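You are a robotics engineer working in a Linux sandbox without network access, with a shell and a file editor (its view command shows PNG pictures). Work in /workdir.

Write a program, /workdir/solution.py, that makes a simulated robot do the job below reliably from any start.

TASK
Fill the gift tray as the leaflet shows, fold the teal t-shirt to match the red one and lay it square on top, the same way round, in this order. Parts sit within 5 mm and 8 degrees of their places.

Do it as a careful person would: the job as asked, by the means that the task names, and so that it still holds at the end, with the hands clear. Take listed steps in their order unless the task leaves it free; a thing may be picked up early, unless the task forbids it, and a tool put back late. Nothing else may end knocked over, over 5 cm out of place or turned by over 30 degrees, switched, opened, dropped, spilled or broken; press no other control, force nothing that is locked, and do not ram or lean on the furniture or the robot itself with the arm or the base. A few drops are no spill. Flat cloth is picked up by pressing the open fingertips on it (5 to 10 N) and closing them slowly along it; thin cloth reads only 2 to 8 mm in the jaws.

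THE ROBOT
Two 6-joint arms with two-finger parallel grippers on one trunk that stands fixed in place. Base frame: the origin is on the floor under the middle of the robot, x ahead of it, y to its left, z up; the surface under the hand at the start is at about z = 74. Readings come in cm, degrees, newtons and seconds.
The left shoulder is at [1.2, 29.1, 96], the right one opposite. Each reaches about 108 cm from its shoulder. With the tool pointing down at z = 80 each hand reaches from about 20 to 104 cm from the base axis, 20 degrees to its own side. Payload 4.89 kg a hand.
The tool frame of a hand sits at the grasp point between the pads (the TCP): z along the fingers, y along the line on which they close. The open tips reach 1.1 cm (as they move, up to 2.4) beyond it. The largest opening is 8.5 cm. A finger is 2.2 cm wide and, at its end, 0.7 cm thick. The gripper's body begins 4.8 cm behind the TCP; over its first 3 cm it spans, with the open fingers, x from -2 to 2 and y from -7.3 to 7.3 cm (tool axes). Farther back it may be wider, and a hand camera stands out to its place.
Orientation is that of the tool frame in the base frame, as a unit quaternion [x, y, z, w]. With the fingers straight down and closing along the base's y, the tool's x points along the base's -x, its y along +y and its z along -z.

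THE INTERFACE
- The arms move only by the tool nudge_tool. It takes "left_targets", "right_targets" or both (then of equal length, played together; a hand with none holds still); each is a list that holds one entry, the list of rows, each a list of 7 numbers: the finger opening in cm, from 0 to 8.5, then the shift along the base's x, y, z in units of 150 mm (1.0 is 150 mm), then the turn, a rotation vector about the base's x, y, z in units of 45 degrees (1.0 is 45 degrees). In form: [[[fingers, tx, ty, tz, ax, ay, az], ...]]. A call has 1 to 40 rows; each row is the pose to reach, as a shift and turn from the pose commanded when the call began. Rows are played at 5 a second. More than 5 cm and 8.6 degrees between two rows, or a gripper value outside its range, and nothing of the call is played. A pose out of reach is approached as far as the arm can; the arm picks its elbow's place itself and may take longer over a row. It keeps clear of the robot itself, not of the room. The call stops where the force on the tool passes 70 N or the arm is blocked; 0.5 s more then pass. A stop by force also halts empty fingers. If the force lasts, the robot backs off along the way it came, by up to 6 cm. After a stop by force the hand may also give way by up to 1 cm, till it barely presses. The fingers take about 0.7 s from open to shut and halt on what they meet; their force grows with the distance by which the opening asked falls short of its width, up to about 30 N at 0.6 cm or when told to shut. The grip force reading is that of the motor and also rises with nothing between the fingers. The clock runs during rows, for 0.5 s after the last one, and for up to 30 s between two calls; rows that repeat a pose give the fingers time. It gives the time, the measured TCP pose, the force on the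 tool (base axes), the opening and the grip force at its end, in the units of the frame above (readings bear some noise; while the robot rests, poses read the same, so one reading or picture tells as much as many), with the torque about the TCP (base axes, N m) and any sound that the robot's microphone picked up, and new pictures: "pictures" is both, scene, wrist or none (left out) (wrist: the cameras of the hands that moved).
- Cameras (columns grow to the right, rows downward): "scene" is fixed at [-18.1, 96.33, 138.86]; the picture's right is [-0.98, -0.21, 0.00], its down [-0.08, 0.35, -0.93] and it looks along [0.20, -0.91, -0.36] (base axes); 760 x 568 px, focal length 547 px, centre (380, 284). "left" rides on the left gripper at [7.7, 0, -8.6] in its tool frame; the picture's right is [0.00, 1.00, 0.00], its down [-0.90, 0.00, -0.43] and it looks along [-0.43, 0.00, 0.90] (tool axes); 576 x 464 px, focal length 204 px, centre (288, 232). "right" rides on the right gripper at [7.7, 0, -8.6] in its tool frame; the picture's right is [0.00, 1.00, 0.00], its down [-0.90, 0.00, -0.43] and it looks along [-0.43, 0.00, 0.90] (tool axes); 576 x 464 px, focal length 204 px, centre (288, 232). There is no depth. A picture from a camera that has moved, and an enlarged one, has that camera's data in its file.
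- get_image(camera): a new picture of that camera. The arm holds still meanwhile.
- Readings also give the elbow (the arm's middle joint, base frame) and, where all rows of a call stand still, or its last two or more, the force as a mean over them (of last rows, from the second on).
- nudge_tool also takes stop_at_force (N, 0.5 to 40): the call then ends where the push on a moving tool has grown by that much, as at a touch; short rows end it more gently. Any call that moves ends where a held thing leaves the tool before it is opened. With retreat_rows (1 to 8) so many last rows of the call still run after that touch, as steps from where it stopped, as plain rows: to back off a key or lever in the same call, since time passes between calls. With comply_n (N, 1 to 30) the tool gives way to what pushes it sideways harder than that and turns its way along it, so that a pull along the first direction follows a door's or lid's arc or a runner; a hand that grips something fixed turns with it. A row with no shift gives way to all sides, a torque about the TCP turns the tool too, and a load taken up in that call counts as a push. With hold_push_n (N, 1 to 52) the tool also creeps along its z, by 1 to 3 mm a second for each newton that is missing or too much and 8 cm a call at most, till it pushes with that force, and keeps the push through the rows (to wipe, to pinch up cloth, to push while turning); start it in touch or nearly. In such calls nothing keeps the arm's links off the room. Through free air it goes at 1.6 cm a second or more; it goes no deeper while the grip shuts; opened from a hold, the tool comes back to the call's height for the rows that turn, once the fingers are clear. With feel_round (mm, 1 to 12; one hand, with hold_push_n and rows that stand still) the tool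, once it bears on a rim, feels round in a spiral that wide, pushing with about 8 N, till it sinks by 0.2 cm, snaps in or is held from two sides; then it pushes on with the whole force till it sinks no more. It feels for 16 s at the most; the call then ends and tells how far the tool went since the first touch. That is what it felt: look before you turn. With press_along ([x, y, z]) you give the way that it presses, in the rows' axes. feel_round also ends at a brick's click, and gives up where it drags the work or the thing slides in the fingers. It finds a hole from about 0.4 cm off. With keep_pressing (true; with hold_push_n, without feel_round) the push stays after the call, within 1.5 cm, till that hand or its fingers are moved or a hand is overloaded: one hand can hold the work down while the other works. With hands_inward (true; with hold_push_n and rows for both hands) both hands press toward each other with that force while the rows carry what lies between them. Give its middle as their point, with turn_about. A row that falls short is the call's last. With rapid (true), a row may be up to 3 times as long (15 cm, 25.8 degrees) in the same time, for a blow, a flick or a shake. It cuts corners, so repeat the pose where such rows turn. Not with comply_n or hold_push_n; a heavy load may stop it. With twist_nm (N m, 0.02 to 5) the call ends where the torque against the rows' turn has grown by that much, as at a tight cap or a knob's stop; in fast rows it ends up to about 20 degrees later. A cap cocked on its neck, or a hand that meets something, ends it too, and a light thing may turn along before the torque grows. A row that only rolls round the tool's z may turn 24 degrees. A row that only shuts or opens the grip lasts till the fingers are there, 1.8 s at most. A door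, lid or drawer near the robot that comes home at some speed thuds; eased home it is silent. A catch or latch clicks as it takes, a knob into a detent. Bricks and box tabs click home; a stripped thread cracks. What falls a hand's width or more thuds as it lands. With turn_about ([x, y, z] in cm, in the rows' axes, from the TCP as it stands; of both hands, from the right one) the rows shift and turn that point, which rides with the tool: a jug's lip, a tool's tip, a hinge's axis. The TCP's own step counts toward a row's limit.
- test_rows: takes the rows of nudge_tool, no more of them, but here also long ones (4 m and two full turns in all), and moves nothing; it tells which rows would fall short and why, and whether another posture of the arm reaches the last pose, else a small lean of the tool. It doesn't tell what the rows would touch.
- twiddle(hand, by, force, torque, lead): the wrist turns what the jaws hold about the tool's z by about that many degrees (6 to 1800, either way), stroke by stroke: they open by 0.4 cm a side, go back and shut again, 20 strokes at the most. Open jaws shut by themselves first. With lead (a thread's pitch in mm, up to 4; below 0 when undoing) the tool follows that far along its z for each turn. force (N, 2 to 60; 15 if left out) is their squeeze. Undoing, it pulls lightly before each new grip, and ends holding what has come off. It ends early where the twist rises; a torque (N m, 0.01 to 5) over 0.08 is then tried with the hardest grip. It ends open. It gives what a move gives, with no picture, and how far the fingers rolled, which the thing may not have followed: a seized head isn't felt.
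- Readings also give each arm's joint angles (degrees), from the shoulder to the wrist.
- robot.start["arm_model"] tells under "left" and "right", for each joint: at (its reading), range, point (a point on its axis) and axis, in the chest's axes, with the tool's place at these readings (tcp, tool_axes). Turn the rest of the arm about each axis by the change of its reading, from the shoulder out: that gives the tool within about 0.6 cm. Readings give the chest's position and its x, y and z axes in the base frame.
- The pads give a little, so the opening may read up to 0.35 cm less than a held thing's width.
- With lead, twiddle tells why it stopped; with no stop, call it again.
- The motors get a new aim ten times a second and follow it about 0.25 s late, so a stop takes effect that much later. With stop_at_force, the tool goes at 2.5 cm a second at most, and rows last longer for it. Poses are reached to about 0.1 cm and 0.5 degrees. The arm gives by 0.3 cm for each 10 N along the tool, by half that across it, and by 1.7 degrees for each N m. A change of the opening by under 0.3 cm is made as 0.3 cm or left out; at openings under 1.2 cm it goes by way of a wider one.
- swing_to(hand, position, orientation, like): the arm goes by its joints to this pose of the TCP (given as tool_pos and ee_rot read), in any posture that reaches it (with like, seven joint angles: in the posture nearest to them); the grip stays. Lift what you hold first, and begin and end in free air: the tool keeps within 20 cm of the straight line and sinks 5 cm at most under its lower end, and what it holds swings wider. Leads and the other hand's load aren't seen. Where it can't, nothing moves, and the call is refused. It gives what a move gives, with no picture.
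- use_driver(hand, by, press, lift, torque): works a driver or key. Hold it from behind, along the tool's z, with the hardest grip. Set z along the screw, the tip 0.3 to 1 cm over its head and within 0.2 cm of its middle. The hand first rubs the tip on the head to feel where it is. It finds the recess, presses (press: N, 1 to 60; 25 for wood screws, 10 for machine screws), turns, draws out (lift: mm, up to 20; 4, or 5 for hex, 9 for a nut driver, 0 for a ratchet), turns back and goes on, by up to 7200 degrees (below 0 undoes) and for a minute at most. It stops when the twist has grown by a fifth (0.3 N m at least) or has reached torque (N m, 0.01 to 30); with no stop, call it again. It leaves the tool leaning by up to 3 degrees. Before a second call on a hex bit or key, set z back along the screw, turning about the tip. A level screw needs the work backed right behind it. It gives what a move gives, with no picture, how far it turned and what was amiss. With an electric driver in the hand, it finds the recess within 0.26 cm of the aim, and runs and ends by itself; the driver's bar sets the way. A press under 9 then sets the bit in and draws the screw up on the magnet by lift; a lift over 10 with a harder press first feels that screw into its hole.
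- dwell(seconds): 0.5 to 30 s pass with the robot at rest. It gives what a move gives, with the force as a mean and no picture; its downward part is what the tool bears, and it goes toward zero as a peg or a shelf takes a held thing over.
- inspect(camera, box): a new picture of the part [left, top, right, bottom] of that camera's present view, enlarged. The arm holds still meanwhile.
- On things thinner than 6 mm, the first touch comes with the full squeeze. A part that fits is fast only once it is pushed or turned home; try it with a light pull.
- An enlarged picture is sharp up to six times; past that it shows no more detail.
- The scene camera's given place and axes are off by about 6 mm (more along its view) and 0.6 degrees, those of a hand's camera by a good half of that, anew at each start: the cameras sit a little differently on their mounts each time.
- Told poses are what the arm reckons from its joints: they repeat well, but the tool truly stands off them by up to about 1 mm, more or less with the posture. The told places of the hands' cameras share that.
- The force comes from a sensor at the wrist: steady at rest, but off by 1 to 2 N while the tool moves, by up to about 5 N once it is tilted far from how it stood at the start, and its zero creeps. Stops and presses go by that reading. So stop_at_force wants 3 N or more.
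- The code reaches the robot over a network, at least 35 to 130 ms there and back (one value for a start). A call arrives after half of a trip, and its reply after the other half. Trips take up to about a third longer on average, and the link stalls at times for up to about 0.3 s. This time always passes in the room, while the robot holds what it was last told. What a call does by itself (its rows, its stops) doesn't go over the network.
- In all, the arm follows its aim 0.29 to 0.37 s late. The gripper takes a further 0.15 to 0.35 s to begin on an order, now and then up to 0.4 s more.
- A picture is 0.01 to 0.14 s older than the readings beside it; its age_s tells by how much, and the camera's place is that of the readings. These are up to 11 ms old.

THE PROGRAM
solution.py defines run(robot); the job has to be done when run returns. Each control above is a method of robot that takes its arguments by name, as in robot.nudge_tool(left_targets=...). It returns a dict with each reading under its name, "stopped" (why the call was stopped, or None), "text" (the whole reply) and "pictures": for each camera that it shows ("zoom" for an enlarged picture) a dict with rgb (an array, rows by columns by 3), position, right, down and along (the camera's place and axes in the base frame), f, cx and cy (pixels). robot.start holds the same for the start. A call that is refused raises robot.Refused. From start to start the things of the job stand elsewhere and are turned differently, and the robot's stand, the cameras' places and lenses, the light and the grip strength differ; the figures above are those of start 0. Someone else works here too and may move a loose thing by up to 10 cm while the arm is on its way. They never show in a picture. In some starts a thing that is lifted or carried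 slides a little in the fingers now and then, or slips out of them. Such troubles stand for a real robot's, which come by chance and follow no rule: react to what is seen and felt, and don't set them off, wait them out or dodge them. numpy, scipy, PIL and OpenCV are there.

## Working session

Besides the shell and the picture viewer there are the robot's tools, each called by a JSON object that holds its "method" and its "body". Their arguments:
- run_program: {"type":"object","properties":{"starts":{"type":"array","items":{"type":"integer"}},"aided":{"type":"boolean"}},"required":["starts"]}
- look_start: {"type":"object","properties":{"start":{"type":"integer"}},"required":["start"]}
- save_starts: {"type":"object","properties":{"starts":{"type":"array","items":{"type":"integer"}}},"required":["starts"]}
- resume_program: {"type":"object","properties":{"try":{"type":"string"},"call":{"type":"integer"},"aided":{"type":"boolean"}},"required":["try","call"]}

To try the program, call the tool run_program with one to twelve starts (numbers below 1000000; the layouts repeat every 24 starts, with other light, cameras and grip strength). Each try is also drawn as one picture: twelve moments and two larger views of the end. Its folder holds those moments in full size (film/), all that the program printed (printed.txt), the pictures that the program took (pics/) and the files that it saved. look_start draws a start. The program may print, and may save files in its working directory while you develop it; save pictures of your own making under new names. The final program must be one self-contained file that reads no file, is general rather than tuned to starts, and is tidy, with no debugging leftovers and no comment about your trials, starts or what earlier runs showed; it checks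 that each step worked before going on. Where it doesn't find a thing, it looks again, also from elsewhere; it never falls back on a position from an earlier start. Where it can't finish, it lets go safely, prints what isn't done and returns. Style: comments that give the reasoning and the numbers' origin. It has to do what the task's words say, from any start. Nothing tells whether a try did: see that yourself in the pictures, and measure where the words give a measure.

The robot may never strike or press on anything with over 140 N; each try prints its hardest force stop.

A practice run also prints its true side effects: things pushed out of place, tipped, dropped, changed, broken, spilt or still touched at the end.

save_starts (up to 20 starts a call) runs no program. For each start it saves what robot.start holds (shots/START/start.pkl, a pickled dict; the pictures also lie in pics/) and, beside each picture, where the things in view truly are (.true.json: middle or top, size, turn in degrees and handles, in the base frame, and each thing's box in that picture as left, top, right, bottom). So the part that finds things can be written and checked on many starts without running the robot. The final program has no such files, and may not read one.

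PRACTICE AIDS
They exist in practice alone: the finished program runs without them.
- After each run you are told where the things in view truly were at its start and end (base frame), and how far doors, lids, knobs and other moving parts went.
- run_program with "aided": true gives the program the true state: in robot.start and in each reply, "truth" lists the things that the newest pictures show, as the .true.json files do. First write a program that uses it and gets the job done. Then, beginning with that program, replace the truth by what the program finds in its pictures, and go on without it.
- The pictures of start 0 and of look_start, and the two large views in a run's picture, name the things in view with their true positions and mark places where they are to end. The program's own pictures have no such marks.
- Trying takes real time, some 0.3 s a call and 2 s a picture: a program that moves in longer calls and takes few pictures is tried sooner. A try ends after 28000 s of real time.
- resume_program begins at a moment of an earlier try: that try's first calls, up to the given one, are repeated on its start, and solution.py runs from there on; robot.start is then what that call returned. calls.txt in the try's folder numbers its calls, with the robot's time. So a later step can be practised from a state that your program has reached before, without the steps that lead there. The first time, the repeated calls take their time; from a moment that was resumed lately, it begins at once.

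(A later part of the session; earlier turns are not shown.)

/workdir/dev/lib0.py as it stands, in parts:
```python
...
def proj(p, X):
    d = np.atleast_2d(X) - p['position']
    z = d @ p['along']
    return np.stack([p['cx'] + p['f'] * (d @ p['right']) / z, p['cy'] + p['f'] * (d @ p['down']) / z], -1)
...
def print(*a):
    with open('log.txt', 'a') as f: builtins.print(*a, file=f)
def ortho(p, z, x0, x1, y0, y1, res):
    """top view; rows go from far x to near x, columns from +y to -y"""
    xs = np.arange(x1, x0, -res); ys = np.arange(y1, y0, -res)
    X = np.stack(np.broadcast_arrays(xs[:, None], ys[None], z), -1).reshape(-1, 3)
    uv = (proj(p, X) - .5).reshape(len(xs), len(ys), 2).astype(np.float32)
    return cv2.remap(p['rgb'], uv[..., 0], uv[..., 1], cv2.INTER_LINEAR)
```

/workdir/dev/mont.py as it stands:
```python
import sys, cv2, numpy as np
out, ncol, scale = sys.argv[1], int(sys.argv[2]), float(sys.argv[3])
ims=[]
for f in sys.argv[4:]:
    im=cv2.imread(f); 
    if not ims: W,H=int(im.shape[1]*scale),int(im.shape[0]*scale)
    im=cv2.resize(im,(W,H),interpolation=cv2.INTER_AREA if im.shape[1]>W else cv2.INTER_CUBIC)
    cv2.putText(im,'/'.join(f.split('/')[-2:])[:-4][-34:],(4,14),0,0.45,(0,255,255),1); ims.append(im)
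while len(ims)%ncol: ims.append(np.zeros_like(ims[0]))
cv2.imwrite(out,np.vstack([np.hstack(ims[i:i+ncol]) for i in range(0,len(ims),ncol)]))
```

View /workdir/tmp/m2.png

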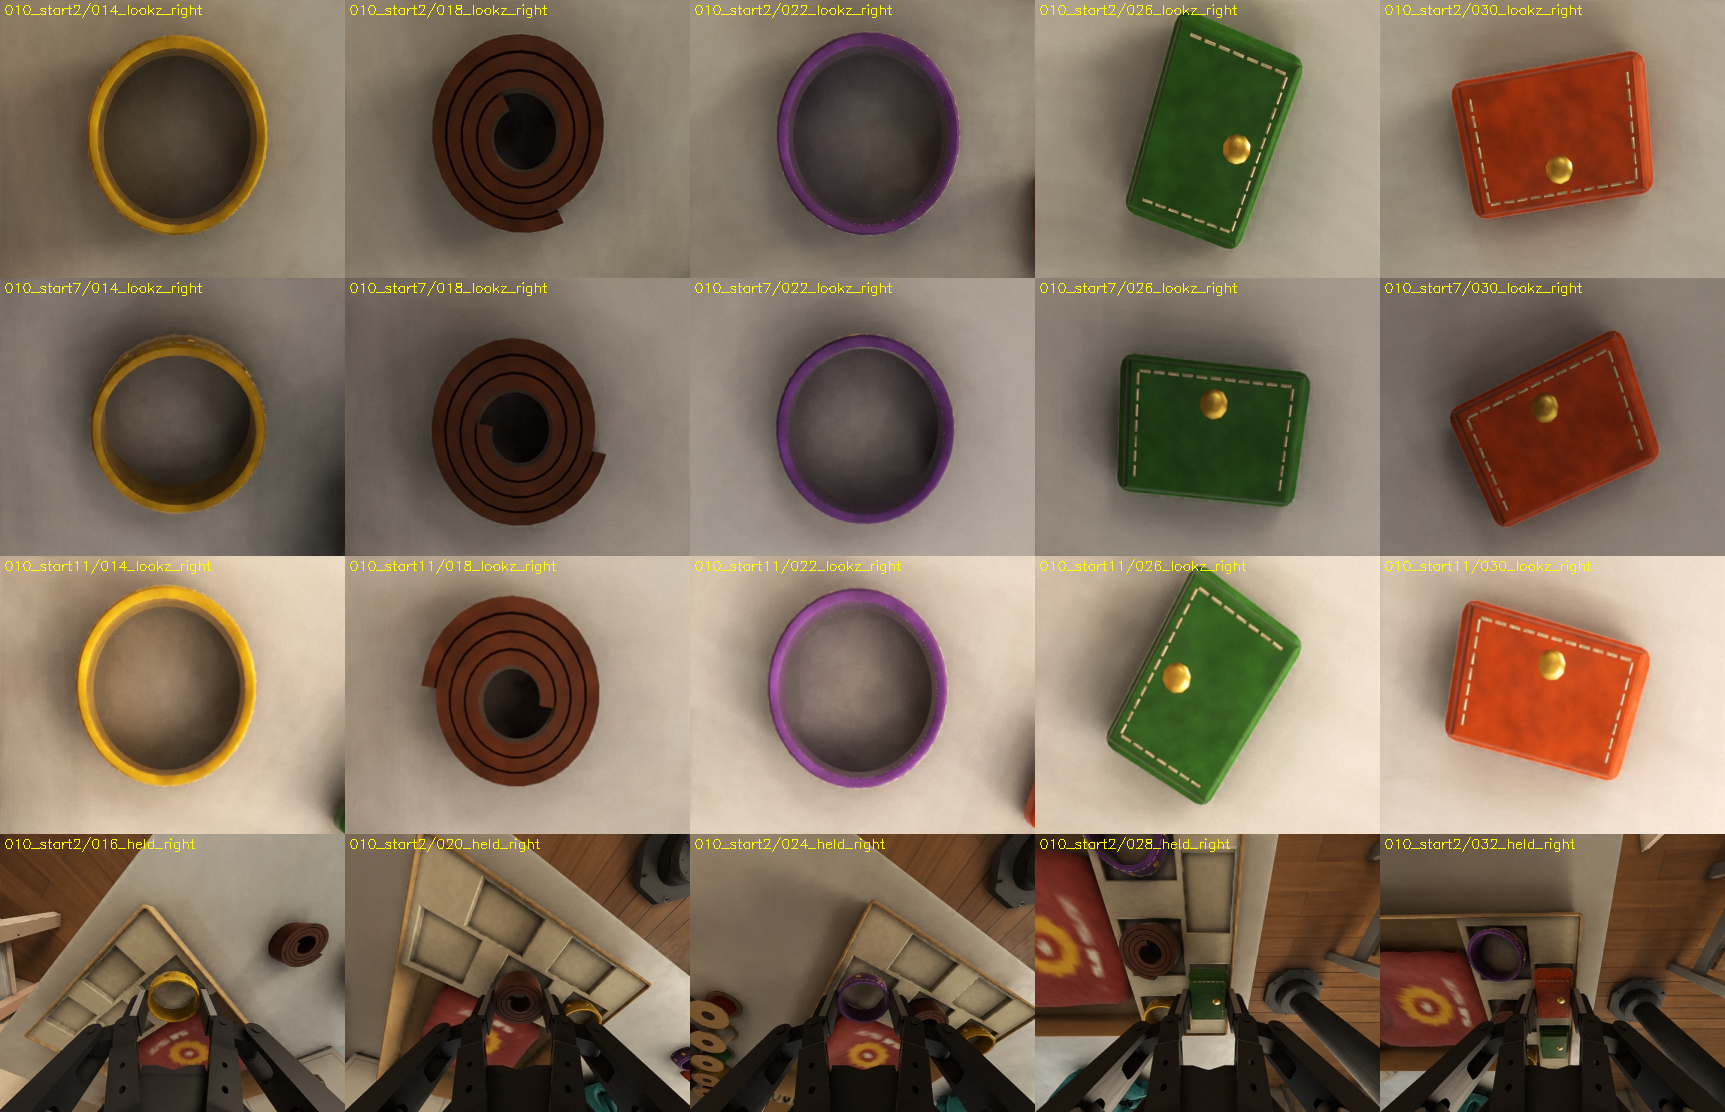

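```bash
cd /workdir; cat > tmp/col.py <<'E'
import json,pickle,numpy as np,cv2,glob
exec(open('dev/lib0.py').read()); from builtins import print
rows={}
def feat(rgb): 
    f=rgb.astype(np.float32)+4; return np.stack([np.log(f[...,0]/f[...,1]),np.log(f[...,2]/f[...,1]),np.log(f[...,1])],-1)
for k in range(24):
    st=pickle.load(open(f'shots/{k}/start.pkl','rb'))
    for c in ('right','left'):
        p=st['pictures'][c]; th=json.load(open(f'shots/{k}/pics/000_{c}.true.json'))['things']
        T=ortho(p,74,65,85,-40,20,.5).reshape(-1,3); T=T[T.sum(1)>60]
        F=feat(T); w=np.median(F[np.hypot(F[:,0],F[:,1])<.4],0); rows.setdefault('table',[]).append(w)
        parts=[t for t in th if any(w in t['name'] for w in ('brace','strap','purse'))]
        for t in parts:
            r={'gift bracelet':2.5,'coiled leather strap':1.7,'coin purse':.9}[t['name']]
            a=np.linspace(0,6.28,30); X=np.c_[t['centre'][0]+r*np.cos(a),t['centre'][1]+r*np.sin(a),a*0+t['foot_top_z'][1]-.3]
            uv=proj(p,X).astype(int)
            if uv.min()<0 or uv[:,0].max()>575 or uv[:,1].max()>270: continue
            F=feat(p['rgb'][uv[:,1],uv[:,0]])-w; s=np.hypot(F[:,0],F[:,1]); m=np.median(F[s>=np.median(s)],0)
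            nm=t['name']+(' A' if ('brace' in t['name'] and m[1]>0) or ('purse' in t['name'] and m[0]<0) else '')
            rows.setdefault(nm,[]).append(m)
for k,v in rows.items():
    v=np.array(v); print(k,len(v),np.percentile(v,[0,10,50,90,100],axis=0).T.round(2).tolist())
for f in sorted(glob.glob('runs/010*/004_tray_right.pkl')):
    p=pickle.load(open(f,'rb')); c=np.array([t for t in p['truth'] if 'tray' in t['name']][0]['centre'])
    def at(dx,dy,z): 
        u=proj(p,[c[0]+dx,c[1]+dy,z])[0].astype(int); return np.median(feat(p['rgb'][u[1]-1:u[1]+2,u[0]-1:u[0]+2]).reshape(-1,3),0)
    w=at(-17,17,74); print(f,c,'table',w.round(2),*[f'{n} {(at(*a)-w).round(2)}' for n,a in dict(red=(0,6,76.4),insert=(-16,10,78.2),cardfloor=(5,11,74.5),floor=(-40,0,74)).items()])
E
python3 tmp/col.py; python3 dev/mont.py tmp/m2.png 3 1 runs/010_start7/{005,007,009}*.png runs/010_start11/{005,007,011}*.png runs/010_start16/{005,007,009}*.png
```

```text
table 48 [[-0.05, -0.0, 0.04, 0.08, 0.1], [-0.13, -0.1, -0.05, -0.01, 0.09], [4.87, 5.17, 5.33, 5.48, 5.55]]
coiled leather strap 8 [[0.43, 0.43, 0.56, 0.65, 0.68], [-0.5, -0.49, -0.36, -0.2, -0.2], [-1.69, -1.67, -1.47, -1.27, -1.24]]
gift bracelet A 24 [[0.11, 0.16, 0.43, 0.61, 0.69], [0.16, 0.22, 0.52, 0.76, 0.81], [-2.68, -2.41, -1.5, -0.76, -0.68]]
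coin purse A 25 [[-0.71, -0.66, -0.6, -0.39, -0.26], [-1.23, -1.04, -0.93, -0.63, -0.42], [-1.23, -1.02, -0.88, -0.74, -0.47]]
coin purse 29 [[0.57, 0.67, 0.9, 0.99, 1.02], [-0.97, -0.87, -0.67, -0.32, -0.31], [-1.68, -1.23, -1.07, -0.77, -0.61]]
gift bracelet 24 [[0.09, 0.15, 0.3, 0.41, 0.44], [-1.92, -1.79, -1.18, -0.43, -0.15], [-1.6, -1.51, -0.84, -0.47, -0.4]]
runs/010_start11/004_tray_right.pkl [ 83.5 -58.   76.2] table [ 0.13 -0.2   4.97] red [ 0.84 -0.08 -0.98] insert [-0.03 -0.02  0.34] cardfloor [ 0.22 -0.26 -1.08] floor [ 0.23 -0.31 -0.58]
runs/010_start13/004_tray_right.pkl [ 83.5 -58.   76.2] table [ 0.08 -0.1   4.74] red [ 0.84 -0.04 -0.89] insert [-0.01 -0.02  0.53] cardfloor [ 0.19 -0.27 -0.8 ] floor [ 0.22 -0.3  -0.61]
runs/010_start16/004_tray_right.pkl [ 83.5 -58.   76.2] table [-0.03 -0.03  5.08] red [ 0.91 -0.06 -1.34] insert [ 0.03 -0.08  0.08] cardfloor [ 0.23 -0.34 -1.23] floor [ 0.22 -0.36 -0.75]
runs/010_start2/004_tray_right.pkl [ 88.5 -58.   76.2] table [ 0.12 -0.2   4.78] red [ 0.89 -0.03 -1.31] insert [ 0.   -0.07  0.18] cardfloor [ 0.19 -0.25 -1.28] floor [ 0.26 -0.37 -0.97]
runs/010_start7/004_tray_right.pkl [ 88.5 -58.   76.2] table [ 0.08 -0.09  5.05] red [ 0.85 -0.11 -1.34] insert [ 0.03 -0.1  -0.01] cardfloor [ 0.24 -0.31 -1.44] floor [ 0.24 -0.38 -0.97]
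```

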